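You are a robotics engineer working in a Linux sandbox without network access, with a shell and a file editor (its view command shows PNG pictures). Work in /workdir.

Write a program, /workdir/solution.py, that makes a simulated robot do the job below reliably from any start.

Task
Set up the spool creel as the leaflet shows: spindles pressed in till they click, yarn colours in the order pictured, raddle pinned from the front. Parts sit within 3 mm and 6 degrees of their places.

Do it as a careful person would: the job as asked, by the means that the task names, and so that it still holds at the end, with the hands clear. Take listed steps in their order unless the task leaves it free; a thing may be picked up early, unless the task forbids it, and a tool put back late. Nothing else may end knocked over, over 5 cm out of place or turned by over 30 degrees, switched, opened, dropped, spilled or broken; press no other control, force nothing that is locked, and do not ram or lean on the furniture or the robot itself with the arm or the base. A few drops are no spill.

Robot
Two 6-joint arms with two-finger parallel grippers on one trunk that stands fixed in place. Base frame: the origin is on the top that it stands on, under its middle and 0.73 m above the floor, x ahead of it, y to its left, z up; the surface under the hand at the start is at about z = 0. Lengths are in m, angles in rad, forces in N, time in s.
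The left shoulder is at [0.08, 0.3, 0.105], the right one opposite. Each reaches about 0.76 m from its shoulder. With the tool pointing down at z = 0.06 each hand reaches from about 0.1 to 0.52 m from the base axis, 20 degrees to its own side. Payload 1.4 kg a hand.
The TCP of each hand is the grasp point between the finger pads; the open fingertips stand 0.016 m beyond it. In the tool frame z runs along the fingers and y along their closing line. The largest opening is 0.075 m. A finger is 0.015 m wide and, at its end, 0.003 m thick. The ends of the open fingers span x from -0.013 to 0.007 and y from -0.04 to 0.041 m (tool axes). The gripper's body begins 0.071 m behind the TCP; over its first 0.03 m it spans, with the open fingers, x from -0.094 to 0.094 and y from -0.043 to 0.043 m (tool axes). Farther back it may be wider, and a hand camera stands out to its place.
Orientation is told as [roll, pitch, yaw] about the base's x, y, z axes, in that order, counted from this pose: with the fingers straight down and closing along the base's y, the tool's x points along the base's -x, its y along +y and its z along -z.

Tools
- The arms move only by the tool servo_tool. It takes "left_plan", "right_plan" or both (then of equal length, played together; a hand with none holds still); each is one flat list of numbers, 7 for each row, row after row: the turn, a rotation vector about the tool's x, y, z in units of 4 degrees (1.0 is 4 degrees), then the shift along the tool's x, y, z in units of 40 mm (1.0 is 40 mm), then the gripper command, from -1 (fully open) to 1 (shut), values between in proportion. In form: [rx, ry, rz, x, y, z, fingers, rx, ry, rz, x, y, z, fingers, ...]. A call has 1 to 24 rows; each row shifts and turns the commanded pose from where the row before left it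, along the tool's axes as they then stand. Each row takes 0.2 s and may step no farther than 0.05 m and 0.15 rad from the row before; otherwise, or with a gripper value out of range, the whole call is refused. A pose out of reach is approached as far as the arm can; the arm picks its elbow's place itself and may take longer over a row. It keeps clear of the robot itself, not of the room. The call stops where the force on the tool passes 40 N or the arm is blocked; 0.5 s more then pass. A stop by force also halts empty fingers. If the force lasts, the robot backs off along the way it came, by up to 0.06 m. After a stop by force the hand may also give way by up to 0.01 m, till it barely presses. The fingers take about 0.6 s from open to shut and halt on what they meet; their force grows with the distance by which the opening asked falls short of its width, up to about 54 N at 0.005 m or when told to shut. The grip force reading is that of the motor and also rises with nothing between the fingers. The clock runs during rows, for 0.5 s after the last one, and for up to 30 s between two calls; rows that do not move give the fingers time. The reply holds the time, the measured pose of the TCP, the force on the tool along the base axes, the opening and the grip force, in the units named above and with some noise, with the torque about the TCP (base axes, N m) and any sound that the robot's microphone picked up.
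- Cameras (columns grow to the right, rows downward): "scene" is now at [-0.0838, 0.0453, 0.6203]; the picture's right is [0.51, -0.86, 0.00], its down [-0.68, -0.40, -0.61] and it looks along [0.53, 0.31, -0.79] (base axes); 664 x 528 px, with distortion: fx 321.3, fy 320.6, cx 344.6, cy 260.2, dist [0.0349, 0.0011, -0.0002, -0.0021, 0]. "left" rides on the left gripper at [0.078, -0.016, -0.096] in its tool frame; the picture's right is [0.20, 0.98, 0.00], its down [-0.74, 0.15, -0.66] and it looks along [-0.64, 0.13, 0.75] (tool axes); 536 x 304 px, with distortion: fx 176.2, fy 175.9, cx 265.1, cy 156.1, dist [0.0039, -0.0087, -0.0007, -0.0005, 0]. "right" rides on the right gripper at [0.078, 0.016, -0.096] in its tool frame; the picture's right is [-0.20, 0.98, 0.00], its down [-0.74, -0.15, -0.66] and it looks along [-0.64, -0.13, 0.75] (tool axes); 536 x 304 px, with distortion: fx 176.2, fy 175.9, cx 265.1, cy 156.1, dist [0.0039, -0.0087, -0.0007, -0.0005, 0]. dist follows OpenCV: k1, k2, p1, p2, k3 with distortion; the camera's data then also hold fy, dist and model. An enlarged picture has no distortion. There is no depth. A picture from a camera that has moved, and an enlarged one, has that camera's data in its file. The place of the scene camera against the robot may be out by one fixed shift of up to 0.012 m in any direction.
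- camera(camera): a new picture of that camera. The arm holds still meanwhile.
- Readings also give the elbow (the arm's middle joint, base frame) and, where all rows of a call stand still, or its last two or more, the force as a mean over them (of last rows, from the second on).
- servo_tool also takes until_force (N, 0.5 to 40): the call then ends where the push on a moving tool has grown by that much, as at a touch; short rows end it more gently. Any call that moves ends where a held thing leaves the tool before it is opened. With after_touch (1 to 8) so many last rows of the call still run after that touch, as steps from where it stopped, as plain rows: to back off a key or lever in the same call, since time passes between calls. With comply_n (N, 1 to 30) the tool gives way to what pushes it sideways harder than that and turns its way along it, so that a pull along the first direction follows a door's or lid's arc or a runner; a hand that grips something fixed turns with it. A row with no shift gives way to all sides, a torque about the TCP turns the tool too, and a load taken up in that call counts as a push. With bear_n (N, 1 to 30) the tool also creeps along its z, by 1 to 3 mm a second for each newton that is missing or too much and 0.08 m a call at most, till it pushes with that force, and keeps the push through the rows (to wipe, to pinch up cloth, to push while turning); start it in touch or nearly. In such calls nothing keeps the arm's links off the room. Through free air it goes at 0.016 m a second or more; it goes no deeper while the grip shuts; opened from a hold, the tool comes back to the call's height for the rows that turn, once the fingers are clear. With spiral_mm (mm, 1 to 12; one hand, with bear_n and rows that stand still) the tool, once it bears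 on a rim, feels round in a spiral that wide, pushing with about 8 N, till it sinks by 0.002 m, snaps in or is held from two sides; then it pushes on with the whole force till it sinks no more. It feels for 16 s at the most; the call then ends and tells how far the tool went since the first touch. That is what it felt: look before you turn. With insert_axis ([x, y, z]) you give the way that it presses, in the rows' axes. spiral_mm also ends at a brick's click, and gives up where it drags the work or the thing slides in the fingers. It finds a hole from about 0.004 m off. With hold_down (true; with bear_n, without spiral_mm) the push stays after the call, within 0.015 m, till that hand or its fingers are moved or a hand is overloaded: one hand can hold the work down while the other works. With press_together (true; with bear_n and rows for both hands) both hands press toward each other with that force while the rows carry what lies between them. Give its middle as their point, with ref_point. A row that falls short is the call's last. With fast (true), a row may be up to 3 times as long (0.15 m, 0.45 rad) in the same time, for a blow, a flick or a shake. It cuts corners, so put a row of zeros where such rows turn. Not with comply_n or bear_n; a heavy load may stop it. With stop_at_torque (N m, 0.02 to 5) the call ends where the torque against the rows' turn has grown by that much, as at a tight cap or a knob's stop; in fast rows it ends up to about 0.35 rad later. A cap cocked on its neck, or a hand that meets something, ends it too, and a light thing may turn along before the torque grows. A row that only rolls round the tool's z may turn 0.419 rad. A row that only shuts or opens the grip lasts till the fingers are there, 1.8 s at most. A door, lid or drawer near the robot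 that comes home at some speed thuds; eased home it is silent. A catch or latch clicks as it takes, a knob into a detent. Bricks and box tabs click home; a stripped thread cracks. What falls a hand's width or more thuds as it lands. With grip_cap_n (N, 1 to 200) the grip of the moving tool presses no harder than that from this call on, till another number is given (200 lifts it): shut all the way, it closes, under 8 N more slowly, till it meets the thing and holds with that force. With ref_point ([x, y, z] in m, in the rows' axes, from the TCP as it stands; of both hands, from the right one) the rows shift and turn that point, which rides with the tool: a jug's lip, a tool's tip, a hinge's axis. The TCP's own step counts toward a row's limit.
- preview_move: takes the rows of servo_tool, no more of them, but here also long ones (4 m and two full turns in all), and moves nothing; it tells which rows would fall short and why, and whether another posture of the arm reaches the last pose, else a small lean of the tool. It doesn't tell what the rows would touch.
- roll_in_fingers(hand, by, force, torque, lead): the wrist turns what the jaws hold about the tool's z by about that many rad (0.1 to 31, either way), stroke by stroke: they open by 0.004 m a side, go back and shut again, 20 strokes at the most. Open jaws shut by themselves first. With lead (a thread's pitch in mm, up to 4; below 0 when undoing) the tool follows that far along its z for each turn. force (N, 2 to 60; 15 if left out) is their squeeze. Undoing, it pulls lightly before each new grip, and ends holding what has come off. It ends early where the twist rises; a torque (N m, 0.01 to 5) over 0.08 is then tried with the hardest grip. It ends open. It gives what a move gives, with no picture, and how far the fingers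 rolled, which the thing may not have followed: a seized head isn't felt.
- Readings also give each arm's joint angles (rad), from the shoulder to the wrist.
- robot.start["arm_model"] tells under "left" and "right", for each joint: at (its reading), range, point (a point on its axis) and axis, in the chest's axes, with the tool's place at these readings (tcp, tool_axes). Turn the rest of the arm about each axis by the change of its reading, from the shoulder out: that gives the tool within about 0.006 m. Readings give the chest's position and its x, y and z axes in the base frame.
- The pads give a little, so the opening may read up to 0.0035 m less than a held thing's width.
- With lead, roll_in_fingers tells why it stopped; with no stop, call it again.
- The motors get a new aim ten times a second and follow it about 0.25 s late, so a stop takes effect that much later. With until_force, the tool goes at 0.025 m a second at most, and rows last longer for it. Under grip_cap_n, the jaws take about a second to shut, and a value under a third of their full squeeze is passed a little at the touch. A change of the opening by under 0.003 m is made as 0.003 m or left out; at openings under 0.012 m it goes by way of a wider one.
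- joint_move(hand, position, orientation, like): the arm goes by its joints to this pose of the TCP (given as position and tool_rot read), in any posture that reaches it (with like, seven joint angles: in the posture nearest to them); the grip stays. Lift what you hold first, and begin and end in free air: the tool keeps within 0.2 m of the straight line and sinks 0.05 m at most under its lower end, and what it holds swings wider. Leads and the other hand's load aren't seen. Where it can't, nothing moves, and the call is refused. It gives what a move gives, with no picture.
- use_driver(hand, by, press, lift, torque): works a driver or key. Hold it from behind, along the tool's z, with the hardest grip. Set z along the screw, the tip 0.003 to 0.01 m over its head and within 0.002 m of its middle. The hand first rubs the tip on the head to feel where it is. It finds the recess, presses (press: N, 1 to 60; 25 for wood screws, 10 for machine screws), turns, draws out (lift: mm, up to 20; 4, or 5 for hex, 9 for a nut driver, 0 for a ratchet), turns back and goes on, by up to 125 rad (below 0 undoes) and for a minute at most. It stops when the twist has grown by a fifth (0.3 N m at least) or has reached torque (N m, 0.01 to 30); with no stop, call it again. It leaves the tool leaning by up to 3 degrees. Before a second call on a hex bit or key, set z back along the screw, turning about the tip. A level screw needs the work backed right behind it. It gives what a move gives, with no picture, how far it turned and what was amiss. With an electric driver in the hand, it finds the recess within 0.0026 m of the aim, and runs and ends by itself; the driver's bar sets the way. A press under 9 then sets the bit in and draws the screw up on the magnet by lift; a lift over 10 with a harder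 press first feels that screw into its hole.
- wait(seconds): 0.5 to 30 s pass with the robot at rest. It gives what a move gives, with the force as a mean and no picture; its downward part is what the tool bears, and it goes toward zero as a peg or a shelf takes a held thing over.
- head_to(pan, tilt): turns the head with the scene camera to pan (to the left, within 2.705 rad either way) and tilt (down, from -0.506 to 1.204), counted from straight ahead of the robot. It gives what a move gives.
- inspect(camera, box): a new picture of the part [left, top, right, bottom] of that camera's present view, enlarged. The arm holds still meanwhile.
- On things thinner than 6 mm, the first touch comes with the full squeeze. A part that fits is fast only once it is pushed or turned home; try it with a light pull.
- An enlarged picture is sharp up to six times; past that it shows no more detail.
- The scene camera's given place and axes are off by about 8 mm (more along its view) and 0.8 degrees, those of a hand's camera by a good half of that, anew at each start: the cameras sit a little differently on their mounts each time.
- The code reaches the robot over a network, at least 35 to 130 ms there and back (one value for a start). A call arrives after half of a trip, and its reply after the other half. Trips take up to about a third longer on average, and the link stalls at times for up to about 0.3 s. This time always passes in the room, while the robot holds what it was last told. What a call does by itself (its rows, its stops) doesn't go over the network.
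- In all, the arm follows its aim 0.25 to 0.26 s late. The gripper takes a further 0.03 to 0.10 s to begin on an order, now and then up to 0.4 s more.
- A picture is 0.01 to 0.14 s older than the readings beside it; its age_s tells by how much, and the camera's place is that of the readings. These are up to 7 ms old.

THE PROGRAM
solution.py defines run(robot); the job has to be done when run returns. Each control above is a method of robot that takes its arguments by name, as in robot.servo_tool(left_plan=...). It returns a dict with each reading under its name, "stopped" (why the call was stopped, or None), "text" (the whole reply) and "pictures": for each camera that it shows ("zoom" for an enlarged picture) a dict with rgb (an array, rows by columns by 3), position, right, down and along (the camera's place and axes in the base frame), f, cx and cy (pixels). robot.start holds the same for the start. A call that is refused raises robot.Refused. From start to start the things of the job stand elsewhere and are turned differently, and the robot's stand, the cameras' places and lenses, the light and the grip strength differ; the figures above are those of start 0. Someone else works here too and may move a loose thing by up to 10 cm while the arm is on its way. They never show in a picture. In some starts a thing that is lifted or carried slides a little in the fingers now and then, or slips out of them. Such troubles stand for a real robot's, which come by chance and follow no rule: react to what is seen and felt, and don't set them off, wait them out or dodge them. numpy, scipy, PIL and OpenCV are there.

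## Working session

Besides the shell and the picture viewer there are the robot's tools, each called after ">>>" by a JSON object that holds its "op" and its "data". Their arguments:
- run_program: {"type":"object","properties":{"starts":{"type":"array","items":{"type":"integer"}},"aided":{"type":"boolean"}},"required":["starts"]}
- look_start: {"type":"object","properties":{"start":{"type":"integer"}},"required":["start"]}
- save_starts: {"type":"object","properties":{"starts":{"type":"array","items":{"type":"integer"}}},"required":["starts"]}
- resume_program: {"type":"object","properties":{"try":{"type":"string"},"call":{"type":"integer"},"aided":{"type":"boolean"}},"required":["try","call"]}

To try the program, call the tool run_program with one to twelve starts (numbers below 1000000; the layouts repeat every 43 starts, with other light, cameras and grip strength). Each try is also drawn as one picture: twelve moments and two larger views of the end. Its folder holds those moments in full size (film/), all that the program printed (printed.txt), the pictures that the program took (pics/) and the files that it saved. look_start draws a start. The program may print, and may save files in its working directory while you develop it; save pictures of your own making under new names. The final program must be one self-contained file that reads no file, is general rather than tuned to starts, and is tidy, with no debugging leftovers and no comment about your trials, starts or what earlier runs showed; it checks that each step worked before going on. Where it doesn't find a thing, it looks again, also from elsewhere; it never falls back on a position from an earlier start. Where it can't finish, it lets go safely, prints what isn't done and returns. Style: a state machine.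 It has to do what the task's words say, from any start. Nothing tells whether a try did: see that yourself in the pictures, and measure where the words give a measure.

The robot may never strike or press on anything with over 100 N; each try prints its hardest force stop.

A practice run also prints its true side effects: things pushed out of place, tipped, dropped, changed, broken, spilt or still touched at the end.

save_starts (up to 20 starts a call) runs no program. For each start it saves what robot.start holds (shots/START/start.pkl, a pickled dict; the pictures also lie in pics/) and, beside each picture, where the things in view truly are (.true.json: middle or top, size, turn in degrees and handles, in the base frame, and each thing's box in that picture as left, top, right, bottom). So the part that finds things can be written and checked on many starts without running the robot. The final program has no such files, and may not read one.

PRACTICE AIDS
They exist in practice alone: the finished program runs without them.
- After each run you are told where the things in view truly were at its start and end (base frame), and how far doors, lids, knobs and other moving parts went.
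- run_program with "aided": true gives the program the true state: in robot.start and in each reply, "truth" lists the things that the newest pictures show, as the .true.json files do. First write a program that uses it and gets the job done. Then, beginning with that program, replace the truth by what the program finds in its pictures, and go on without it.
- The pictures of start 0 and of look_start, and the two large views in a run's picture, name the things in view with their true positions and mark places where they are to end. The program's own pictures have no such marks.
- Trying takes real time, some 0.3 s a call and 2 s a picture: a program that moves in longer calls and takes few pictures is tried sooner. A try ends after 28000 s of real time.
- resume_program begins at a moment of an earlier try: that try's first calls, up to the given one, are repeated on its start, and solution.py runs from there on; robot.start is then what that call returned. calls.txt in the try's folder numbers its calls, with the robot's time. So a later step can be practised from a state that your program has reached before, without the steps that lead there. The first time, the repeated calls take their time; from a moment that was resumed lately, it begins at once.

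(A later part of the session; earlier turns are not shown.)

```bash
cd /workdir; cat src/j_skills.py
```

```text
# ----------------------------------------------------------------------------------------------
# Handling one part with one arm
# ----------------------------------------------------------------------------------------------

FIRM_GRIP = np.array([0.001, 0.0003, 0.001, 0.005, 0.015, 0.005])
LOOSE_GRIP = np.array([0.004, 0.0005, 0.004, 0.01, 0.08, 0.02])
SLIPPED_GRIP = np.array([0.008, 0.0005, 0.012, 0.015, 0.25, 0.03])


class Hand:
    """The skills of an arm that is guided by its own camera. refuge is the last pose at which it was clear."""

    def __init__(self, room, arm):
        self.room, self.arm, self.refuge = room, arm, None

    def travel(self, goal, opening=None):
        arm = self.arm
        opening = arm.asked if opening is None else opening
        way = self.room.way(arm, goal, arm.opening if arm.held else max(opening, arm.opening))
        if way is None:
            raise Setback("there is no clear way")
        self.refuge = None
        arm.sweep(*way, opening=opening)
        self.refuge = arm.tool()

    def get_clear(self):
        """Backs out of whatever the hand has got into; returns the part that has left its fingers, if one has."""
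        arm, slipped = self.arm, None
        if arm.held:
            arm.set_fingers(0, free=False)
            if arm.opening < 0.003:
                slipped, arm.held = arm.held, None
        refuge, self.refuge = self.refuge, None
        if refuge is not None and norm(gap(arm.tool(), refuge)[:3]) > 0.004:
            arm.slide(refuge, 0.005)
        return slipped

    def views(self, close):
        return [self.arm.picture(), self.arm.picture_of(close)]

    def measure(self, part, shifts, near=()):
        """Measures a part that stands or lies up to about so far from its known place, and those near it."""
        views = self.views(part.corners())
        for shift in shifts:
            loose = {thing: sliding(thing, shift, min(20 * shift, 0.15)) for thing in (part, *near)}
            sight = Sight(self.room, self.arm, views, loose).run()
            missed = [thing for thing in near if sight.misses(thing)] if sight.sees(part) else [part]
            if not missed:
                sight.keep()
                return sight
        raise Lost(missed[0])

    def size_up(self, part):
        """Measures a part and its neighbours before the fingers go between them."""
        near = [thing for thing in self.room.things
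                if thing is not part and thing.kind in PARTS and not thing.base and norm(thing.middle - part.middle) < 0.16]
        self.measure(part, (0.003, 0.01), near)

    def sight_of(self, board, views, loose, grip=None):
        """Fits views of the base and of things on it. The base isn't fixed, so it is let slide where that fits better."""
        best = Sight(self.room, self.arm, views, loose, grip, [board]).run()
        for shift in (0.002, 0.01):
            if best.count.get(board, 0) >= 40 and best.support[board] < 0.65:
                slid = Sight(self.room, self.arm, views, {board: sliding(board, shift, 8 * shift), **loose}, grip, [board]).run()
                best = slid if slid.support[board] > best.support[board] + 0.08 else best
        if best.misses(board):
            raise Lost(board)
        return best

    def check_grip(self, close=None, loose=None, board=None):
        """Measures how the held part sits in the fingers, along with the things on the base that it is to meet."""
        arm, part, loose = self.arm, self.arm.held, loose or {}
        if arm.opening < 0.003:
            raise Lost(part)
        views = self.views(part.corners() if close is None else close)
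        for grip in (FIRM_GRIP, LOOSE_GRIP, SLIPPED_GRIP):
            sight = self.sight_of(board, views, loose, grip) if board else Sight(self.room, arm, views, loose, grip).run()
            if sight.sees(part):
                return sight.keep()
        raise Setback(f"the {part.name} doesn't show in the fingers")

    def close_on(self, part, tool, width):
        """From the standoff, closes the fingers on a part; returns how far it lay from where they were to have it."""
        arm = self.arm
        arm.settle(part.pose @ tool @ pose(-EZ * 0.022), within=0.002, calls=2)
        self.measure(part, (0.001, 0.004))
        for _ in range(4):
            arm.settle(part.pose @ tool, PAD, 0.001, calls=3)
            self.measure(part, (0.001, 0.004))
            miss = gap(pose(PAD), inverse(arm.tool()) @ part.pose @ tool @ pose(PAD))
            if norm(miss[:3]) < 0.0015 and norm(miss[3:]) < 0.03:
                break
        note('pre-close', miss * 1000, part.local[:3, 3] * 1000 if part.base else '')  #DEV
        arm.set_fingers(0, free=False, grip_cap_n=part.kind.squeeze)
        if not -0.005 < arm.opening - width < 0.002:
            self.let_go(width + SLACK)
            raise Lost(part)
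        return miss

    def drag(self, handle, hold, shift):
        """Slides a fixture over the table by a handle, which is the fixture itself or a part in it."""
        arm, fixture, width = self.arm, handle.base or handle, hold.grasp.width
        tool = inverse(handle.pose) @ hold.tool
        self.travel(arm.joints(hold.tool @ pose(-EZ * STANDOFF)), width + SLACK)
        self.measure(handle, (0.003, 0.01))
        self.close_on(handle, tool, width)
        before, self.refuge = arm.tool(), None
        try:
            arm.haul(shift)
        finally:
            fixture.pose = shifted(fixture.pose, (arm.tool() - before)[:3, 3] * (1, 1, 0))
            self.let_go(width + SLACK)
        self.measure(fixture, (0.003, 0.01))

    def grasp(self, part, grasp, source):
        """From the standoff, takes the part out of its place."""
        arm, tool = self.arm, grasp.tool
        miss = self.close_on(part, tool, grasp.width)
        part.sit_in(None)
        arm.held, arm.grip = part, nudged(pose(PAD), miss * (1, 0, 1, 0, 1, 0)) @ pose(-PAD) @ inverse(tool)
        g0 = arm.grip  #DEV
        self.refuge = shifted(arm.tool(), source.way)
        if arm.slide(self.refuge, 0.005)["stopped"]:
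            raise Setback(f"the {part.name} doesn't come free")
        self.check_grip()
        note('grip off', gap(g0, arm.grip) * 1000, 'w', arm.opening * 1000)  #DEV

    def let_go(self, opening):
        """Opens the fingers and backs them off."""
        self.arm.set_fingers(opening)
        self.arm.held, self.refuge = None, self.arm.tool() @ pose(-EZ * STANDOFF)
        self.arm.slide(self.refuge)

    def set_down(self, goal, opening):
        """Lowers the held part onto the table at a pose and lets go of it."""
        arm, part = self.arm, self.arm.held
        self.check_grip()
        arm.settle(shifted(goal, EZ * 0.005) @ inverse(arm.grip), part.kind.middle @ arm.grip[:3, :3].T + arm.grip[:3, 3], 0.002)
        arm.slide(shifted(arm.tool(), -EZ * 0.008), 0.002, free=False)
        arm.relax()
        self.let_go(opening)
        part.pose = shifted(goal, -EZ * part.kind.shape.lowest(goal))
        self.measure(part, (0.003, 0.01))

    def offset(self, goal):
        """Where the held part's feet are, in the frame of its goal."""
        part = self.arm.held
        return apply(inverse(goal) @ part.pose, part.kind.feet) - part.kind.feet

    def hover(self, seat, height, within, aside=(0, 0)):
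        """Holds the part at a height over its seat, by sight."""
        arm, part = self.arm, self.arm.held
        for _ in range(4):
            arm.settle(seat.pose() @ pose((*aside, height)) @ inverse(arm.grip), arm.grip[:3, 3], within,
                       0.005 if len(part.kind.feet) > 1 else 0.015, 4)
            self.watch(seat)
            if norm(self.offset(seat.pose())[:, :2] - aside, 1).max() < 1.5 * within:
                return

    def watch(self, seat):
        part = self.arm.held
        close = apply(part.pose, part.kind.corners.clip((-0.02, -0.08, 0), (0.02, 0.08, 0.03)))
        self.check_grip(np.vstack([close, apply(seat.pose(), [EZ * part.kind.mouths[0]])]), seat.loose(), seat.board)
        note('   at', (self.offset(seat.pose()) * 1000).ravel(), gap(np.eye(4), inverse(seat.pose()) @ part.pose)[3:] / DEG, 'F', self.arm.force)  #DEV

    def stir(self, seat, mouth):
        """Lowers the part through a mouth, circling lightly so that it finds its way in."""
        arm, kind, goal = self.arm, self.arm.held.kind, seat.pose()
        shares = np.minimum(np.arange(1, 25) / 20, 1)
        angles, widths = 2 * np.pi * 3 * shares, np.sqrt(np.sin(np.pi * shares).clip(0))
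        heights = 0.001 - (kind.lead + 0.003) * shares - np.r_[np.zeros(20), 0.001, 0.002, 0.002, 0.002]
        heights += mouth - self.offset(goal)[:, 2].mean()
        steps = np.hstack([np.outer(values, goal[:3, 2]) for values in (heights, kind.stir[2] * widths * np.sin(1.6 * angles))])
        shifts = (kind.stir[:2] * widths[:, None] * np.c_[np.cos(angles), np.sin(angles)]) @ goal[:3, :2].T
        arm.steer(arm.grip[:3, 3], steps, shifts, free=False)

    def enter(self, seat, mouth):
        """Brings the part through a mouth, which it meets at that height over its seat.

        The camera judges distance least well, so the attempts spread along its line of sight.
        """
        arm, kind = self.arm, self.arm.held.kind
        ray = unit(-apply(inverse(seat.pose()), arm.eye()[:3, 3])[:2])
        for attempt, farther in enumerate((0, 1, -1, 2, 0, -2, 1, -1)):
            self.hover(seat, mouth + 0.003, 0.0007, 0.0013 * farther * ray)
            self.stir(seat, mouth)
            self.watch(seat)
            above = self.offset(seat.pose())[:, 2].max() - mouth
            note('RES', kind.name, attempt, 'above %.1f' % (above * 1000), 'IN' if above < -kind.lead - 0.0015 else 'OUT')  #DEV
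            if above < -kind.lead - 0.0015:
                return
            arm.slide(shifted(arm.tool(), seat.pose()[:3, 2] * 0.005), 0.003)
        raise Setback(f"the {arm.held.name} doesn't go in")

    def insert(self, seat, stop):
        """From above its seat, puts the held part in and presses it on to the stop where it is let go."""
        arm, kind = self.arm, self.arm.held.kind
        self.watch(seat)
        arm.clicked = False
        for mouth in kind.mouths:
            self.enter(seat, mouth)
        goal = seat.pose()
        end = shifted(arm.tool(), -goal[:3, 2] * (self.offset(goal)[:, 2].mean() - stop + 0.003 * (not kind.push)))
        arm.slide(end, 0.005 if kind.push else 0.002, free=False)
        if kind.push and not arm.clicked:
            arm.press(end, arm.grip[:3, 3], -goal[:3, 2], kind.push)
        arm.relax()
        if kind is SPINDLE and arm.clicked:
            return
        self.watch(seat)
        if kind is SPINDLE or self.offset(seat.pose())[:, 2].max() > stop + 0.006:
            raise Setback(f"the {arm.held.name} doesn't go home")

    def push_home(self, seat, tool, beyond):
        """Pushes a part that is part way in with the shut fingers; tool is their pose on it once it is home.

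        What it sits in gives a little, so the fingers go somewhat beyond, and ease off slowly lest it spring back.
        """
        arm, out = self.arm, apply(inverse(seat.pose()), seat.part.pose[:3, 3])[2]
        for _ in range(2):
            arm.settle(seat.pose() @ pose(EZ * (out + 0.008)) @ tool, PAD, 0.001, calls=3)
            self.sight_of(seat.board, self.views(seat.part.corners()), seat.loose()).keep()
        home = seat.pose()
        for out, stride in ((-beyond, 0.002), (0.006, 0.0008)):
            arm.slide(home @ pose(EZ * out) @ tool, stride, free=False)
            note('   pushed', (inverse(home) @ arm.tool() @ inverse(tool))[:3, 3] * 1000, 'F', arm.force)  #DEV
        arm.slide(self.refuge)

    def check_seated(self, seat):
        """Measures the part that has been let go in a seat; returns whether it is home, or None if it doesn't show."""
        part, kind, home = seat.part, seat.kind, seat.pose()
        views, along = self.views(apply(home, np.vstack([kind.corners, kind.corners + EZ * 0.01]))), np.abs(home[:3, 2]).round()
        trace_check(self, seat, views)  #DEV
        scan, rated = Scan(self.room, self.arm, views[0], home[:3, 3], 0.2), []
        for out, shift in ((0, 0.0007), (0.005, 0.001), (0.01, 0.001), (0.015, 0.001), (0.02, 0.001), (0, 0.004)):
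            part.pose = guess = home @ pose(EZ * out)
            spreads = np.r_[np.maximum(shift, 0.0025 * along), 15 * shift * (1 - kind.round * along)]
            sight = self.sight_of(seat.board, views, {part: spreads, **seat.loose()})
            part.pose = sight.state(sight.fit.x)[1][part]
            if sight.sees(part) and apply(inverse(home), part.pose[:3, 3])[2] > -0.003:
                rated.append((sight.close_support[part] * scan.suits(part), guess, sight))
                note('   hyp', out, '%.2f %.2f' % (sight.close_support[part], scan.suits(part)), apply(inverse(home), part.pose[:3, 3]) * 1000)  #DEV
                if rated[-1][0] > 0.7:
                    break
        rating, part.pose, sight = max(rated, key=lambda entry: entry[0], default=(0, home, None))
        if rating < 0.3:
            return None
        sight.keep()
        miss = apply(inverse(seat.pose()) @ part.pose, kind.feet) - kind.feet
        note('FINAL', part.name, '%.2f' % rating, miss.ravel() * 1000, gap(seat.pose(), part.pose)[3:] / DEG)  #DEV
        upright = angle_between(part.pose[:3, 2], seat.pose()[:3, 2]) < 5 * DEG
        return upright and np.abs(miss[:, :2]).max() < 0.003 and miss[:, 2].max() < kind.play
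```

```bash
cd /workdir; cat src/d_kit.py src/i_seat.py
```

```text
# ----------------------------------------------------------------------------------------------
# The kit. A part's origin is the end that goes in first, and its z points out of its seat.
# ----------------------------------------------------------------------------------------------

PAD = np.array([-0.003, 0, 0.003])
DOWN = np.diag([-1.0, 1.0, -1.0])
Grasp = collections.namedtuple("Grasp", "tool width cost")


def grasps(width, heights, tilts, azimuth=0, along=(0,), pad=PAD):
    """Tool poses in a part's frame. heights maps where the pads may sit to what that costs."""
    found = []
    for (height, cost), tilt, y in itertools.product(heights.items(), tilts, along):
        rotation = turn(EZ * azimuth * DEG) @ turn(-EY * tilt * DEG) @ DOWN
        found.append(Grasp(pose((0, y, height), rotation) @ pose(-np.array(pad)), width, cost))
    return found


class Kind:
    """A sort of thing.

    tints are the colours that it shows, turns tells how many turns about its z look alike, tips by which
    angles (about x, about y) it is tipped when it rests on a level, and grain how finely it is searched for.
    It is held by one of the grasps in holds, with the force squeeze.
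    """

    def __init__(self, name, shape, tints, turns=1, tips=((0, 0),), grain=0.005, holds=(), squeeze=200):
        self.name, self.shape, self.tints, self.round, self.grain = name, shape, np.array(tints), turns > 2, grain
        self.turns = np.array([flat_pose(0, 0, 2 * np.pi * k / turns) for k in range(turns)])
        self.corners = shape.corners()
        self.middle = self.corners.mean(0)
        inner = np.random.default_rng(0).uniform(shape.low, shape.high, (3000, 3))
        self.core = inner[shape.distance(inner) < -0.0015][:60]
        tipped = [pose(rotation=turn(np.r_[tip, 0] * DEG)) for tip in tips]
        self.rests = [shifted(rest, -EZ * shape.lowest(rest)) for rest in tipped]
        hand = np.vstack([hand_balls((0.078, y, -0.096)) for y in (0.016, -0.016)])
        self.grasps = [g for g in holds if (shape.distance(apply(g.tool, hand[:, :3])) - hand[:, 3]).min() > 0.004]
        self.squeeze, self.slots = squeeze, []

    def balls(self):
        skin = self.shape.skin(0.009)
        return np.c_[skin, np.tile((0.001, -0.008), (len(skin), 1))]

    def alike(self, a, b, within):
        """Tells whether two poses look the same."""
        return norm((a @ self.turns - b) @ np.c_[self.corners, np.ones(8)].T, 1).max(1).min() < within


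class Part(Kind):
    """A sort of thing that is to be put into a seat.

    On the way there its feet meet mouths at these heights over the seat, a taper as long as lead
    guides them in, stir is how widely it feels for them, and push is the force that seats it at the most.
    The fingers open by release to let go. Where they can't follow it all the way, it is let go at another of
    the stops and one of the pushes does the rest. It is home when it is measured no more than play over the seat.
    """

    def __init__(self, name, shape, tints, turns, tips, grain, holds, mouths, lead, stir, push, play,
                 squeeze=200, feet=((0, 0, 0),), release=0.008, stops=(0,), pushes=()):
        super().__init__(name, shape, tints, turns, tips, grain, holds, squeeze)
        self.mouths, self.lead, self.push, self.play = mouths, lead, push, play
        self.stir, self.feet = np.array(stir), np.array(feet, float)
        self.release, self.stops, self.pushes = release, stops, pushes


class Thing:
    """A thing in the room. It follows its base, the thing that it sits in."""

    def __init__(self, kind, placed):
        self.kind, self.local, self.base, self.colour, self.home = kind, placed, None, None, False
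        self.slots = kind.slots

    @property
    def pose(self):
        return self.base.pose @ self.local if self.base else self.local

    @pose.setter
    def pose(self, placed):
        self.local = inverse(self.base.pose) @ placed if self.base else placed

    def sit_in(self, base):
        placed, self.base = self.pose, base
        self.pose = placed

    @property
    def pivot(self):
        """The point of its own that it turns about when it gives."""
        return np.zeros(3) if self.home else self.kind.middle

    @property
    def name(self):
        return f"{self.colour} {self.kind.name}" if self.colour else self.kind.name

    @property
    def middle(self):
        return apply(self.pose, self.kind.middle)

    def corners(self):
        return apply(self.pose, self.kind.corners)


def socket(shape, x, y, z, half_x, half_y):
    return shape.loop(np.array([(x + a * half_x, y + b * half_y, z) for a, b in ((1, 1), (-1, 1), (-1, -1), (1, -1))]), EZ)


def board_shape():
    shape = Shape().box((-0.087, -0.17, 0), (0.087, 0.17, BOARD_TOP))
    for x, y in HOLES:
        shape.ring((x, y, BOARD_TOP), 2, 0.0041, 1)
    for x, y in SOCKETS:
        socket(shape, x, y, BOARD_TOP, 0.0092, 0.0072)
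    return shape


def holder_shape():
    shape = Shape().box((-0.0219, -0.0523, 0), (0.0219, 0.0523, 0.0177))
    for y in (0.0325, -0.0325):
        socket(shape, 0, y, 0.0177, 0.01, 0.008)
    return shape


def rests_shape():
    shape = Shape()
    for y, side in itertools.product((0.09, -0.09), (1, -1)):
        near, far = sorted((side * 0.006, side * 0.0148))
        shape.box((near, y - 0.0118, 0), (far, y + 0.0118, 0.0171))
    return shape


def leaflet_shape():
    shape = Shape(0.004).box((0, -0.2105, 0), (0.03, 0.2105, 0.302), False)
    shape.loop([(0, -0.2105, 0), (0, 0.2105, 0), (0, 0.2105, 0.302), (0, -0.2105, 0.302)])
    for y in (-0.101, 0, 0.101):
        shape.line((0, y, 0.0075), (0, y, 0.271))
    for z in (0.1395, 0.271):
        shape.line((0, -0.2, z), (0, 0.2, z))
    return shape.loop(on_leaflet(np.array([(1, 1), (-1, 1), (-1, -1), (1, -1)]) * (0.087, 0.17)))


def on_leaflet(points):
    """Where the leaflet's view from above shows points of the base."""
    return (0, -0.1514, 0.0655) + 0.267 * np.c_[np.zeros(len(points)), points[:, ::-1]]


def spindle_shape():
    shape = Shape().rod((0, 0), 2, 0, 0.0143, 0.004, (False, False)).rod((0, 0), 2, 0.0143, 0.0252, 0.0119)
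    return shape.rod((0, 0), 2, 0.0252, 0.103, 0.004, (False, False)).rod((0, 0), 2, 0.103, 0.106, 0.002, edges=False)


def spool_shape():
    shape = Shape().rod((0, 0), 2, 0.002, 0.066, 0.0218).rod((0, 0), 2, 0, 0.068, 0.007, edges=False)
    return shape.ring((0, 0, 0.068), 2, 0.0046, 1).ring((0, 0, 0), 2, 0.0046, -1)


def post_shape():
    shape = Shape().box((-0.009, -0.007, 0.0016), (0.009, 0.007, 0.016)).box((-0.007, -0.005, 0), (0.007, 0.005, 0.002), False)
    shape.box((-0.01475, -0.01175, 0.016), (0.01475, 0.01175, 0.0617), False)
    half = [(0.01475, 0.016), (0.01475, 0.0856), (0.00555, 0.0856), (0.00555, 0.0617)]
    shape.prism(half + [(-x, z) for x, z in half[::-1]], 1, -0.01175, 0.01175)
    for side in (1, -1):
        near, far = sorted((side * 0.00555, side * 0.01475))
        shape.box((near, -0.01175, 0.0617), (far, 0.01175, 0.0856), False)
        shape.ring((side * 0.015, 0, POST_EYE), 0, 0.0035, side)
    return shape


def raddle_shape():
    shape = Shape().box((-0.0049, -0.1222, 0), (0.0049, 0.1222, 0.009), False).box((-0.0049, -0.15, 0.009), (0.0049, 0.15, 0.0294), False)
    half = [(0.1222, 0), (0.1222, 0.009), (0.1499, 0.009), (0.1499, 0.0294)]
    shape.prism(half + [(-y, z) for y, z in half[::-1]], 0, -0.0049, 0.0049)
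    for end in (1, -1):
        for side in (1, -1):
            shape.ring((side * 0.005, end * 0.135, RADDLE_EYE), 0, 0.0038, side)
        for y in (0.025, 0.05, 0.075, 0.1):
            shape.rod((0, end * y), 2, 0.0294, 0.049, 0.0019, (False, False))
    return shape


def pin_shape():
    shape = Shape(0.001).rod((0, 0), 2, 0.0025, 0.0348, 0.003, (False, False)).rod((0, 0), 2, 0.0378, 0.048, 0.0079)
    shape.rod((0, 0), 2, 0, 0.0025, 0.0016, edges=False).rod((0, 0), 2, 0.0348, 0.051, 0.0049, edges=False)
    return shape.ring((0, 0, 0), 2, 0.0016).ring((0, 0, 0.051), 2, 0.0049)


BOARD_TOP = 0.024
POST_EYE = 0.073
RADDLE_EYE = 0.0191
HOLES = np.array([(0.058, 0.125), (0, 0.075), (0.058, 0.025), (0, -0.025), (0.058, -0.075), (0, -0.125)])
SOCKETS = np.array([(-0.062, 0.135), (-0.062, -0.135)])

# Tints are redness, blueness and lightness: logarithms of ratios, counted from the table's colour.
PAPER, PALE_WOOD = (-0.22, 0.4, 0.4), (-0.12, 0.19, 0.15)
YARNS = {"blue": (-0.5, 1.0, -1.05), "orange": (0.36, -0.5, 0), "cream": (-0.14, 0.26, 0.05), "green": (-0.43, -0.3, -0.55),
         "yellow": (0.06, -0.8, 0), "red": (1.03, 0.46, -0.9), "pink": (0.36, 0.57, -0.2), "purple": (0.32, 0.92, -0.9)}

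BOARD = Kind("base", board_shape(), [(0.01, -0.03, 0.27)], grain=0.009)
LEAFLET = Kind("leaflet", leaflet_shape(), [PAPER], 1, [(0, 30)], 0.009)
RACK = Kind("spindle rack", Shape().box((-0.015, -0.09, 0), (0.015, 0.09, 0.0177)), [PALE_WOOD], 2)
HOLDER = Kind("post holder", holder_shape(), [PALE_WOOD], 2)
BLOCK = Kind("pin block", Shape().box((-0.0124, -0.0449, 0), (0.0124, 0.0449, 0.0396)), [PALE_WOOD],
             holds=grasps(0.025, {0.041: 0}, (-15, 0, 15), 90) + grasps(0.025, {0.041: 0}, (-15, 0, 15), 270))
RESTS = Kind("raddle rests", rests_shape(), [(-0.09, 0.13, -0.2)], 2, grain=0.004)

SPINDLE = Part("spindle", spindle_shape(), [(-0.2, 0.38, -0.9), (-0.08, 0.21, 0)], 24, [(0, 95.8)], 0.004,
               grasps(0.008, {0.058: 0, 0.07: 0.15, 0.085: 0.4, 0.097: 0.8}, range(0, 76, 15))
               + grasps(0.008, {0.05: 1.5, 0.062: 1.5}, (-60, -50), pad=(0.002, 0, 0.011))
               + grasps(0.008, {0.05: 2}, (75, 90), pad=(0, 0, 0.01)),
               mouths=(0.014,), lead=0.001, stir=(0.0018, 0.0018, 0), push=33, play=0.002)
SPOOL = Part("spool", spool_shape(), list(YARNS.values()), 24, [(0, 0), (0, 90)], 0.005,
             grasps(0.044, {0.04: 0, 0.052: 0.1}, range(-30, 76, 15)) + grasps(0.044, {0.04: 0.6}, (-60, -45, 90)),
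             mouths=(0.08,), lead=0.003, stir=(0.0015, 0.0015, 0), push=3, play=0.003, squeeze=25)
POST = Part("post", post_shape(), [(0.24, -0.1, -0.7), (0.11, 0.08, -0.4)], 2, [(0, 0), (0, 90), (90, 0)], 0.004,
            grasps(0.024, {0.048: 0}, range(-60, 76, 15)) + grasps(0.03, {0.055: 0, 0.075: 0.15}, range(-60, 76, 15), 90)
            + grasps(0.024, {0.048: 0.4}, (-60, -50, 60, 70, 90), pad=(0, 0, 0.008))
            + grasps(0.03, {0.055: 0.4, 0.072: 0.5}, (-60, -50, 60, 70, 90), 90, pad=(0, 0, 0.009)),
            mouths=(0.016,), lead=0.002, stir=(0.0015, 0.0015, 0), push=10, play=0.003)
RADDLE = Part("raddle", raddle_shape(), [(-0.1, 0.13, 0.2)], 2, [(0, 0), (0, 90)], 0.006,
              grasps(0.01, {0.02: 0}, range(-45, 46, 15), 90, (0, 0.037, -0.037, 0.062, -0.062))
              + grasps(0.01, {0.02: 3}, range(-45, 61, 15), 90, (0.113, -0.113, 0.138, -0.138)),
              mouths=(0.0236, 0.009), lead=0.002, stir=(0.0015, 0.002, 0.01), push=8, play=0.0045, feet=((0, 0.135, 0), (0, -0.135, 0)))
PIN = Part("pin", pin_shape(), [(0.65, 0.33, -0.2)], 24, [(0, 82.1)], 0.003,
           grasps(0.016, {0.0505: 0, 0.0525: 0.3, 0.055: 0.8}, range(-70, 31, 10))
           + grasps(0.016, {0.048: 0, 0.051: 0.5}, range(60, 121, 10))
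           + grasps(0.016, {0.049: 0.8, 0.052: 1}, (-90, -80, -70, 70, 80, 90, 100, 110), pad=(0, 0, 0.012))
           + grasps(0.016, {0.055: 2}, (-80,), pad=(0, 0, 0.012)),
           mouths=(0.0348, 0.0249, 0.0145), lead=0.0015, stir=(0.0015, 0.0015, 0), push=0, play=0.0028, release=0.018, stops=(0.0015, 0.008),
           pushes=grasps(0, {0.051: 0}, (-10, 0, 10), pad=(0, 0, 0.016)) + grasps(0, {0.051: 0}, (70, 80, 90), pad=(0.007, 0, 0.01))
           + grasps(0, {0.0515: 0}, (-40, -50, -60), pad=(-0.0135, 0, 0.01))
           + grasps(0, {0.0535: 0.5}, (-75,), pad=(-0.0117, 0, 0.012)) + grasps(0, {0.0555: 1.5}, (-90,), pad=(-0.0095, 0, 0.0145)))

LEAFLET.rests[0][2, 3] = 0.002
LEAFLET.core[:, 0] = 0.002
KIT = {BOARD: 1, LEAFLET: 1, HOLDER: 1, BLOCK: 1, RACK: 2, POST: 2, SPINDLE: 6, PIN: 2, RADDLE: 1, RESTS: 1, SPOOL: len(YARNS)}
PARTS = [kind for kind in KIT if isinstance(kind, Part)]
FIXTURES = [kind for kind in KIT if kind not in PARTS]
RACK.slots = [(SPINDLE, pose((0, y, 0.004))) for y in (0.07, 0, -0.07)]
HOLDER.slots = [(POST, pose((0, y, 0.002))) for y in (0.0325, -0.0325)]
BLOCK.slots = [(PIN, pose((0.0207, y, 0.028), turn(-EY * 92 * DEG))) for y in (0.027, -0.027)]


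# ----------------------------------------------------------------------------------------------
# Where the parts go
# ----------------------------------------------------------------------------------------------

class Seat:
    """A place on the base for a part. under lists the seats of the parts that it goes onto."""

    def __init__(self, name, kind, room, spot, under=(), colour=None):
        self.name, self.kind, self.room, self.spot, self.under, self.colour = name, kind, room, spot, under, colour
        self.board, self.spin, self.setbacks = room.of(BOARD)[0], np.eye(4), 0

    @property
    def part(self):
        """The part that is in it, home or not, or None."""
        return next((part for part in self.room.of(self.kind)
                     if part.base is self.board and norm((part.local - self.spot)[:3, 3]) < 0.035), None)

    @property
    def done(self):
        return self.part is not None and self.part.home

    def takes(self, part):
        if self.part:
            return part is self.part
        return part.kind is self.kind and part.colour == self.colour and part.base is not self.board

    def loose(self):
        """The seated parts that it goes onto, with how far they may be from where they were seen last."""
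        return {seat.part: np.array([0.0002] * 3 + [0.008, 0.008, 0 if seat.kind.round else 0.01]) for seat in self.under[:1] if self.kind is not RADDLE}

    def pose(self):
        """The part's pose at home, moved over to the spindle's tip or the post's hole as they truly stand."""
        home = self.board.pose @ self.spot @ self.spin
        if self.kind is SPOOL:
            return shifted(home, (apply(self.under[0].part.pose, EZ * 0.106) - apply(home, EZ * 0.08)) * (1, 1, 0))
        if self.kind is PIN:
            return shifted(home, apply(self.under[0].part.pose, EZ * POST_EYE) - apply(home, EZ * 0.02))
        return home

    def place(self, stop):
        """Where the part is let go, so far short of home."""
        home = self.pose()
        return Place(home @ pose(EZ * stop), home[:3, 2] * (self.kind.mouths[0] + 0.012 - stop), [self.board] + [seat.part for seat in self.under])

    def hold(self, arm, part, grasp, grip=None):
        """The best way to bring a part here with a grasp, and the stop at which it is let go."""
        for rank, stop in enumerate(self.kind.stops):
            hold = self.room.hold(arm, part, grasp, self.place(stop), grip=grip)
            if hold.cost < np.inf:
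                break
        return hold._replace(cost=hold.cost + 5 * rank), stop


def seats_as_pictured(room, colours):
    """The seats for each step of the leaflet; within a step, those farthest from the robot come first."""
    holes = np.argsort(-HOLES[:, 0], kind="stable")
    spindles = [Seat(f"spindle {k + 1}", SPINDLE, room, pose((*HOLES[k], 0.01))) for k in holes]
    spools = [Seat(f"{colours[k]} spool", SPOOL, room, pose((*HOLES[k], 0.036)), [under], colours[k]) for k, under in zip(holes, spindles)]
    posts = [Seat(f"{side} post", POST, room, pose((*at, 0.008))) for side, at in zip(("left", "right"), SOCKETS)]
    raddle = Seat("raddle", RADDLE, room, pose((SOCKETS[0, 0], 0, 0.061)), posts)
    pins = [Seat(f"{side} pin", PIN, room, post.spot @ pose((0.02, 0, POST_EYE), turn(-EY * np.pi / 2)), [post, raddle])
            for side, post in zip(("left", "right"), posts)]
    return [spindles, spools, posts, [raddle], pins]


def source_of(part, room):
    """The place that a part is taken from: out of a fixture along its own z, else straight up."""
    way = part.pose[:3, 2] * (part.kind.mouths[0] + 0.01) if part.base else EZ * 0.027
    return Place(part.pose, way, room.things)


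def stopovers(part, room):
    """Free places on the table where a part can be put down to be taken anew, the best first."""
    kind, grid, found = part.kind, table_grid((0.3, 0), 0.8, 0.01), []
    points = grid.reshape(-1, 3) + EZ * 0.01
    free = np.min([thing.kind.shape.distance(apply(inverse(thing.pose), points)) for thing in room.things if thing is not part]
                  + [norm(points - arm.stand[:3, 3], 1) - 0.08 for arm in room.arms]
                  + [room.clutter.distance(points), MAST.distance(points) - 0.03, points[:, 0] - 0.03], 0).reshape(grid.shape[:2])
    spots = grid[::3, ::3].reshape(-1, 3)
    handy = -0.4 * np.min([np.abs(norm(spots - arm.stand[:3, 3], 1) - 0.33) for arm in room.arms], 0) - 0.1 * norm(spots - part.middle, 1)
    for rest in kind.rests:
        for yaw in range(0, 360 // len(kind.turns) if rest[2, 2] > 0.9 else 360, 30):
            placed = flat_pose(0, 0, yaw * DEG) @ shifted(rest, -apply(rest, kind.middle) * (1, 1, 0))
            outline = np.unique(np.round(apply(placed, kind.balls[:, :3])[:, :2] / 0.01).astype(int), axis=0)
            space = np.min([np.roll(free, -cell, (0, 1))[::3, ::3].ravel() for cell in outline], 0)
            merit = np.where(space > 0.03, np.minimum(space, 0.09) + handy, -np.inf)
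            for _ in range(4):
                k = merit.argmax()
                found.append((merit[k], Place(shifted(placed, spots[k]), EZ * 0.027, [part])))
                merit[norm(spots - spots[k], 1) < 0.15] = -np.inf
    return [place for merit, place in sorted(found, key=lambda entry: -entry[0]) if merit > -np.inf]
```

```bash
cd /workdir; cat src/e_robot.py
```

```text
# ----------------------------------------------------------------------------------------------
# The robot: cameras and arms that learn how far they truly lie from their readings
# ----------------------------------------------------------------------------------------------

class Setback(Exception):
    """A step did not work out; the job looks again and tries anew."""


class Lost(Setback):
    """A thing is not where it was thought to be."""

    def __init__(self, thing):
        super().__init__(f"the {thing.name} is not where it was")
        self.thing = thing


class Camera:
    """A camera whose true pose hangs on a vector of errors, kept by a Kalman filter."""

    def __init__(self, robot, name, spreads):
        self.robot, self.name, self.held = robot, name, None
        self.errors = np.zeros(len(spreads))
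        self.covariance = self.first_covariance = np.diag(np.square(spreads))
        picture = robot.start["pictures"][name]
        self.f, self.centre = picture["f"], np.array([picture["cx"], picture["cy"]])
        self.size = np.array(picture["rgb"].shape[1::-1])

    def eye(self, errors=None):
        raise NotImplementedError

    def slopes(self):
        here = self.eye()
        return np.array([gap(here, self.eye(self.errors + 1e-6 * e)) / 1e-6 for e in np.eye(len(self.errors))]).T

    def spread(self):
        slopes = self.slopes()
        return slopes @ self.covariance @ slopes.T

    def learn(self, step, covariance, slopes=None):
        """Takes in that the camera lies a step from where it was thought, known to that covariance."""
        slopes = self.slopes() if slopes is None else slopes
        before = slopes @ self.covariance @ slopes.T
        gain = self.covariance @ slopes.T @ np.linalg.inv(before)
        self.errors = self.errors + gain @ step
        self.covariance = self.covariance - gain @ (before - covariance) @ gain.T

    def pixels(self, points):
        local = apply(inverse(self.eye()), points)
        return local[:, :2] / np.maximum(local[:, 2:], 0.02) * self.f + self.centre

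    def picture(self, low=None, high=None):
        """An enlarged picture of the pixels from low to high, or of the whole view."""
        low, high = (np.zeros(2), self.size) if low is None else np.clip([low, high], 0, self.size)
        half = self.size / 2 * np.clip(np.max((high - low) / self.size), 1 / 6, 1)
        middle = np.clip((low + high) / 2, half, self.size - half)
        box = [int(round(v)) for v in (*(middle - half), *(middle + half))]
        picture = self.robot.inspect(camera=self.name, box=box)["pictures"]["zoom"]
        return View(picture["rgb"], picture["f"], (picture["cx"], picture["cy"]), self.eye())

    def mosaic(self, count):
        """The whole view, put together from count by count enlarged pictures of matched brightness."""
        whole = self.picture()
        rgb = cv2.resize(whole.rgb, None, fx=count, fy=count)
        f, centre = whole.f * count, (whole.centre + 0.5) * count - 0.5
        for corner in np.array(list(itertools.product(range(count), repeat=2))):
            tile = self.picture(corner * self.size / count - 4, (corner + 1) * self.size / count + 4)
            onto = np.c_[np.eye(2) * f / tile.f, centre - tile.centre * f / tile.f]
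            piece = cv2.warpAffine(tile.rgb, onto, rgb.shape[1::-1], borderMode=cv2.BORDER_REPLICATE)
            covered = cv2.warpAffine(np.ones(tile.rgb.shape[:2], np.uint8), onto, rgb.shape[1::-1], flags=cv2.INTER_NEAREST) > 0
            rgb[covered] = np.minimum(piece[covered] * (rgb[covered].mean(0) / piece[covered].mean(0)), 255)
        return View(rgb, f, centre, self.eye())

    def picture_of(self, points, border=0.05):
        pixels = self.pixels(points)
        return self.picture(pixels.min(0) - border * self.f, pixels.max(0) + border * self.f)


class Head(Camera):
    def __init__(self, robot):
        super().__init__(robot, "scene", [0.008] * 3 + [0.8 * DEG] * 3)
        self.told = camera_pose(robot.start["pictures"]["scene"])
        self.pan, self.tilt = robot.start["head pan, tilt"]

    def eye(self, errors=None):
        return self.told @ nudged(np.eye(4), self.errors if errors is None else errors)

    def turn_to(self, pan, tilt):
        self.robot.head_to(pan=float(pan), tilt=float(tilt))
        self.told = camera_pose(self.robot.camera(camera="scene")["pictures"]["scene"])
        self.covariance = self.covariance + np.diag([0.006 ** 2] * 3 + [0.005 ** 2] * 3) * abs(pan - self.pan)
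        self.pan, self.tilt = pan, tilt


class Arm(Camera):
    """An arm with its hand camera. Joint angles q are as read; poses are the true ones."""

    BASE, OFFSET, GAIN, SAG, PLAY, MOUNT = (slice(k, k + 6) for k in range(0, 36, 6))
    PLAY_SPREAD = np.array([0.004, 0.003, 0.003, 0.004, 0.005, 0.005])
    USUAL = np.array([0, 0.3, 0, 1.0, 0, 0])
    STICKING = np.array([0.0013, 0.0035, 0.0028, 0.011, 0.007, 0.009])
    STIFFNESS = np.array([200, 400, 400, 22, 14, 11])

    def __init__(self, robot, side):
        super().__init__(robot, side, np.r_[0.011, 0.011, 0.003, 0.003, 0.003, 0.01, [0.04] * 6, [0.015] * 6,
                                            1e-6, 0.02, 0.02, 0.02, 0.01, 1e-6, self.PLAY_SPREAD, [0.004] * 3, [0.007] * 3])
        sign = 1 if side == "left" else -1
        self.stand, self.parked = pose((0.06, 0.3 * sign, 0)), np.array([2.3 * sign, 0.4, -0.45, 1.45, 0, 0])
        self.q = self.grip = None
        self.clicked = self.calibrated = False
        self.trouble = collections.Counter()
        self.take(robot.start)
        self.aim, self.asked = self.q, min(self.opening, WIDEST)
        self.mount = inverse(self.stand @ self.read) @ camera_pose(robot.start["pictures"][side])
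        self.balls = hand_balls(self.mount[:3, 3])

    def take(self, reply):
        """Keeps a reply's readings. The play in each joint is the less known the farther it has turned."""
        rotation = Rotation.from_euler("xyz", reply[self.name + "_tool_rot"]).as_matrix() @ DOWN
        self.read = inverse(self.stand) @ pose(reply[self.name + "_position"], rotation)
        self.opening, self.force = reply[self.name + "_opening"], np.array(reply[self.name + "_contact_force"])
        before, self.q = self.q, joints_for(self.read)
        if before is not None:
            kept = np.ones(len(self.errors))
            kept[self.PLAY] = np.exp(-np.abs(self.q - before) / 0.3 - 0.02)
            self.errors = self.errors * kept
            self.covariance = self.covariance * np.outer(kept, kept)
            self.covariance[self.PLAY, self.PLAY] += np.diag((1 - kept[self.PLAY] ** 2) * self.PLAY_SPREAD ** 2)

    @property
    def is_parked(self):
        return np.abs(self.q - self.parked).max() < 0.1

    @property
    def load(self):
        return self.held and (self.held.kind, self.grip)

    def bend(self, q, errors):
        """How far the joints truly are from the readings q."""
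        pitches = np.cumsum(q[..., 1:4], -1)
        levers = np.stack([0.9 * np.sin(pitches[..., 0]), 0.6 * np.cos(pitches[..., 1] - 0.2), 0.2 * np.cos(pitches[..., 2])], -1)
        load = np.zeros(q.shape)
        load[..., 1:4] = np.cumsum(levers[..., ::-1], -1)[..., ::-1]
        load[..., 4] = np.sin(q[..., 4])
        return errors[self.OFFSET] + errors[self.PLAY] + errors[self.GAIN] * (q - self.USUAL) + errors[self.SAG] * load

    def links(self, q=None, errors=None):
        q, errors = self.q if q is None else q, self.errors if errors is None else errors
        return nudged(self.stand, errors[self.BASE]) @ link_poses(q + self.bend(q, errors))

    def tool(self, q=None, errors=None):
        return self.links(q, errors)[..., -1, :, :]

    def seat(self, errors=None):
        """The camera's pose in the tool's frame."""
        return nudged(self.mount, (self.errors if errors is None else errors)[self.MOUNT])

    def eye(self, errors=None):
        return self.tool(errors=errors) @ self.seat(errors)

    def joints(self, tools):
        """The readings at which the tool truly has these poses."""
        true = joints_for(inverse(nudged(self.stand, self.errors[self.BASE])) @ tools)
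        q = true
        for _ in range(3):
            q = true - self.bend(q, self.errors)
        return q

    def fit_fingers(self, view):
        """Finds how the camera sits on the hand from the fingers in its picture."""
        edges, seat = finger_edges(self.opening), self.seat()
        fit = Fit(lambda x: [(view, edges, inverse(nudged(seat, x)), ())], self.covariance[self.MOUNT, self.MOUNT]).run(30, 40)
        if fit.support[0] > 0.7:
            self.learn(fit.x, fit.covariance, np.eye(len(self.errors))[self.MOUNT])
        return fit.support[0] > 0.7

    def play(self, path, opening=None, free=True, **options):
        """Aims the joints along a path and returns the reply. free tells that the hand touches nothing."""
        self.asked = self.asked if opening is None else float(np.clip(opening, 0, WIDEST))
        if joint_room(np.array(path)).min() < -0.04:
            raise Setback("the hand can't reach that far")
        for first in range(0, len(path), 24):
            rows, last = [], tool_pose(self.aim)
            for aim in tool_pose(path[first:first + 24]):
                step = inverse(last) @ aim
                spin = turn_vector(step[:3, :3])
                scale = min(1, 0.149 / max(norm(spin), 1e-9), 0.0495 / max(norm(step[:3, 3]), 1e-9))
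                rows += [*(scale * spin / (4 * DEG)), *(scale * step[:3, 3] / 0.04), 1 - 2 * self.asked / WIDEST]
                last = last @ pose(scale * step[:3, 3], turn(scale * spin))
            reply = self.robot.servo_tool(**{self.name + "_plan": [float(v) for v in rows]}, **options)
            self.take(reply)
            self.clicked |= "snap" in reply["text"] or "click" in reply["text"]
            self.aim = self.q if reply["stopped"] else joints_for(last)
            trace_call(self, path, options, reply)  #DEV
            if reply["stopped"]:
                break
        if free:
            self.aim = (self.aim + self.q + np.clip(self.aim - self.q, -self.STICKING, self.STICKING)) / 2
        else:
            self.covariance[self.PLAY, self.PLAY] += np.diag(self.PLAY_SPREAD ** 2)
        if self.held:
            self.held.pose = self.tool() @ self.grip
        return reply

    def led(self, path):
        """The aims at which the sticking joints follow a path."""
        leads, lead = [], np.clip(self.aim - self.q, -self.STICKING, self.STICKING)
        for move in np.diff(np.vstack([self.q, path]), axis=0):
            lead = lead + (np.sign(move) * self.STICKING - lead) * np.tanh(np.abs(move) / self.STICKING)
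            leads.append(lead)
        return path + np.array(leads)

    def sweep(self, *goals, opening=None):
        """Moves through free air, straight in the joints and easing into each goal."""
        for goal in goals:
            note('   sweep', self.name[0], self.q, '->', goal)  #DEV
            fine = tool_pose(np.linspace(self.q, goal, 21))
            steps = np.array([gap(a, b) for a, b in itertools.pairwise(fine)])
            count = int(30 * max(norm(steps[:, :3], 1).max() / 0.044, norm(steps[:, 3:], 1).max() / 0.14)) + 2
            shares = np.minimum(np.arange(1, count + 3)[:, None] / count, 1)
            reply = self.play(self.led(self.q + (3 * shares ** 2 - 2 * shares ** 3) * (goal - self.q)), opening)
            if reply["stopped"] or norm(gap(self.read, tool_pose(goal))[:3]) > 0.025:
                raise Setback("the arm was stopped on its way")

    def slide(self, goal, stride=0.01, **options):
        """Moves the tool along a straight line to a pose."""
        start = self.tool()
        step = gap(start, goal)
        count = int(max(norm(step[:3]) / stride, norm(step[3:]) / (5 * stride))) + 1
        shares = np.minimum(np.arange(1, count + 2) / count, 1)
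        return self.play(self.led(self.joints(np.array([nudged(start, share * step) for share in shares]))), **options)

    def levers(self, point):
        """How each joint shifts and turns a point of the tool."""
        here, *moved = self.tool(self.q + 1e-5 * np.vstack([np.zeros(6), np.eye(6)])) @ pose(point)
        return np.array([gap(here, there) for there in moved]) / 1e-5

    def steer(self, point, steps, shifts, **options):
        """Takes a point of the tool through small steps and shifts from where it is.

        The wrist is soft and sticks, so it takes part in the steps alone; the three stiff joints make the shifts.
        """
        levers = self.levers(point)
        path = self.q + np.linalg.solve(levers.T, np.transpose(steps)).T
        path[:, :3] += np.linalg.solve(levers[:3, :3].T, np.transpose(shifts)).T
        return self.play(self.led(path), comply_n=30, **options)

    def settle(self, goal, point=(0, 0, 0), within=0.0007, lean=0.015, calls=5, **options):
        """Brings the tool to a pose, judged at one of its points."""
        for left in range(calls, 0, -1):
            miss = gap(self.tool() @ pose(point), goal @ pose(point))
            askew = norm(miss[3:]) > lean and left > calls / 2
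            if norm(miss[:3]) < within and not askew:
                return
            if norm(miss[:3]) > 0.006 or norm(miss[3:]) > 0.05:
                reply = self.slide(goal, **options)
            else:
                reply = self.steer(point, [miss * askew] * 2, [miss[:3] * (not askew)] * 2, **options)
            if reply["stopped"]:
                raise Setback("the hand met something")

    def press(self, goal, point, direction, most):
        """Aims farther and farther beyond a pose, until the push at a point of the tool is that hard or something clicks."""
        rest, lean = self.joints(goal), self.levers(point)[:, :3] / self.STIFFNESS[:, None]
        asked = direction * min(most, 16)
        for _ in range(7):
            aim = rest + lean @ asked
            reply = self.play(self.aim + np.outer((0.35, 0.7, 1, 1), aim - self.aim), free=False)
            felt = -self.force @ direction
            note('push', asked, gap(goal @ pose(point), self.tool() @ pose(point))[:3] * 1000, self.force)  #DEV
            if self.clicked or reply["stopped"] or felt > most - 1 or norm(asked) > 2.5 * most:
                return
            aside = self.force + felt * direction
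            asked = asked + direction * np.clip(1.6 * (most - felt), 4, 12) + 0.6 * unit(aside) * max(norm(aside) - 4, 0)

    def haul(self, shift):
        """Shifts the tool against a drag, in short steps that each make up for how far the joints have given."""
        start = self.tool()
        for _ in range(30):
            done = (self.tool() - start)[:3, 3] @ unit(shift)
            if done > norm(shift) - 0.002 or norm(self.force) > 30:
                break
            wanted = self.joints(shifted(start, unit(shift) * min(done + 0.005, norm(shift))))
            self.play([self.aim + wanted - self.q] * 2, free=False)
        self.relax()

    def relax(self):
        """Lets the joints give way until the hand bears on nothing."""
        for _ in range(4):
            before = self.read
            self.play([self.q] * 2, free=False)
            if norm(gap(before, self.read)[:3]) < 0.001:
                return

    def set_fingers(self, opening, **options):
        return self.play([self.aim] * 3, opening, **options)
```

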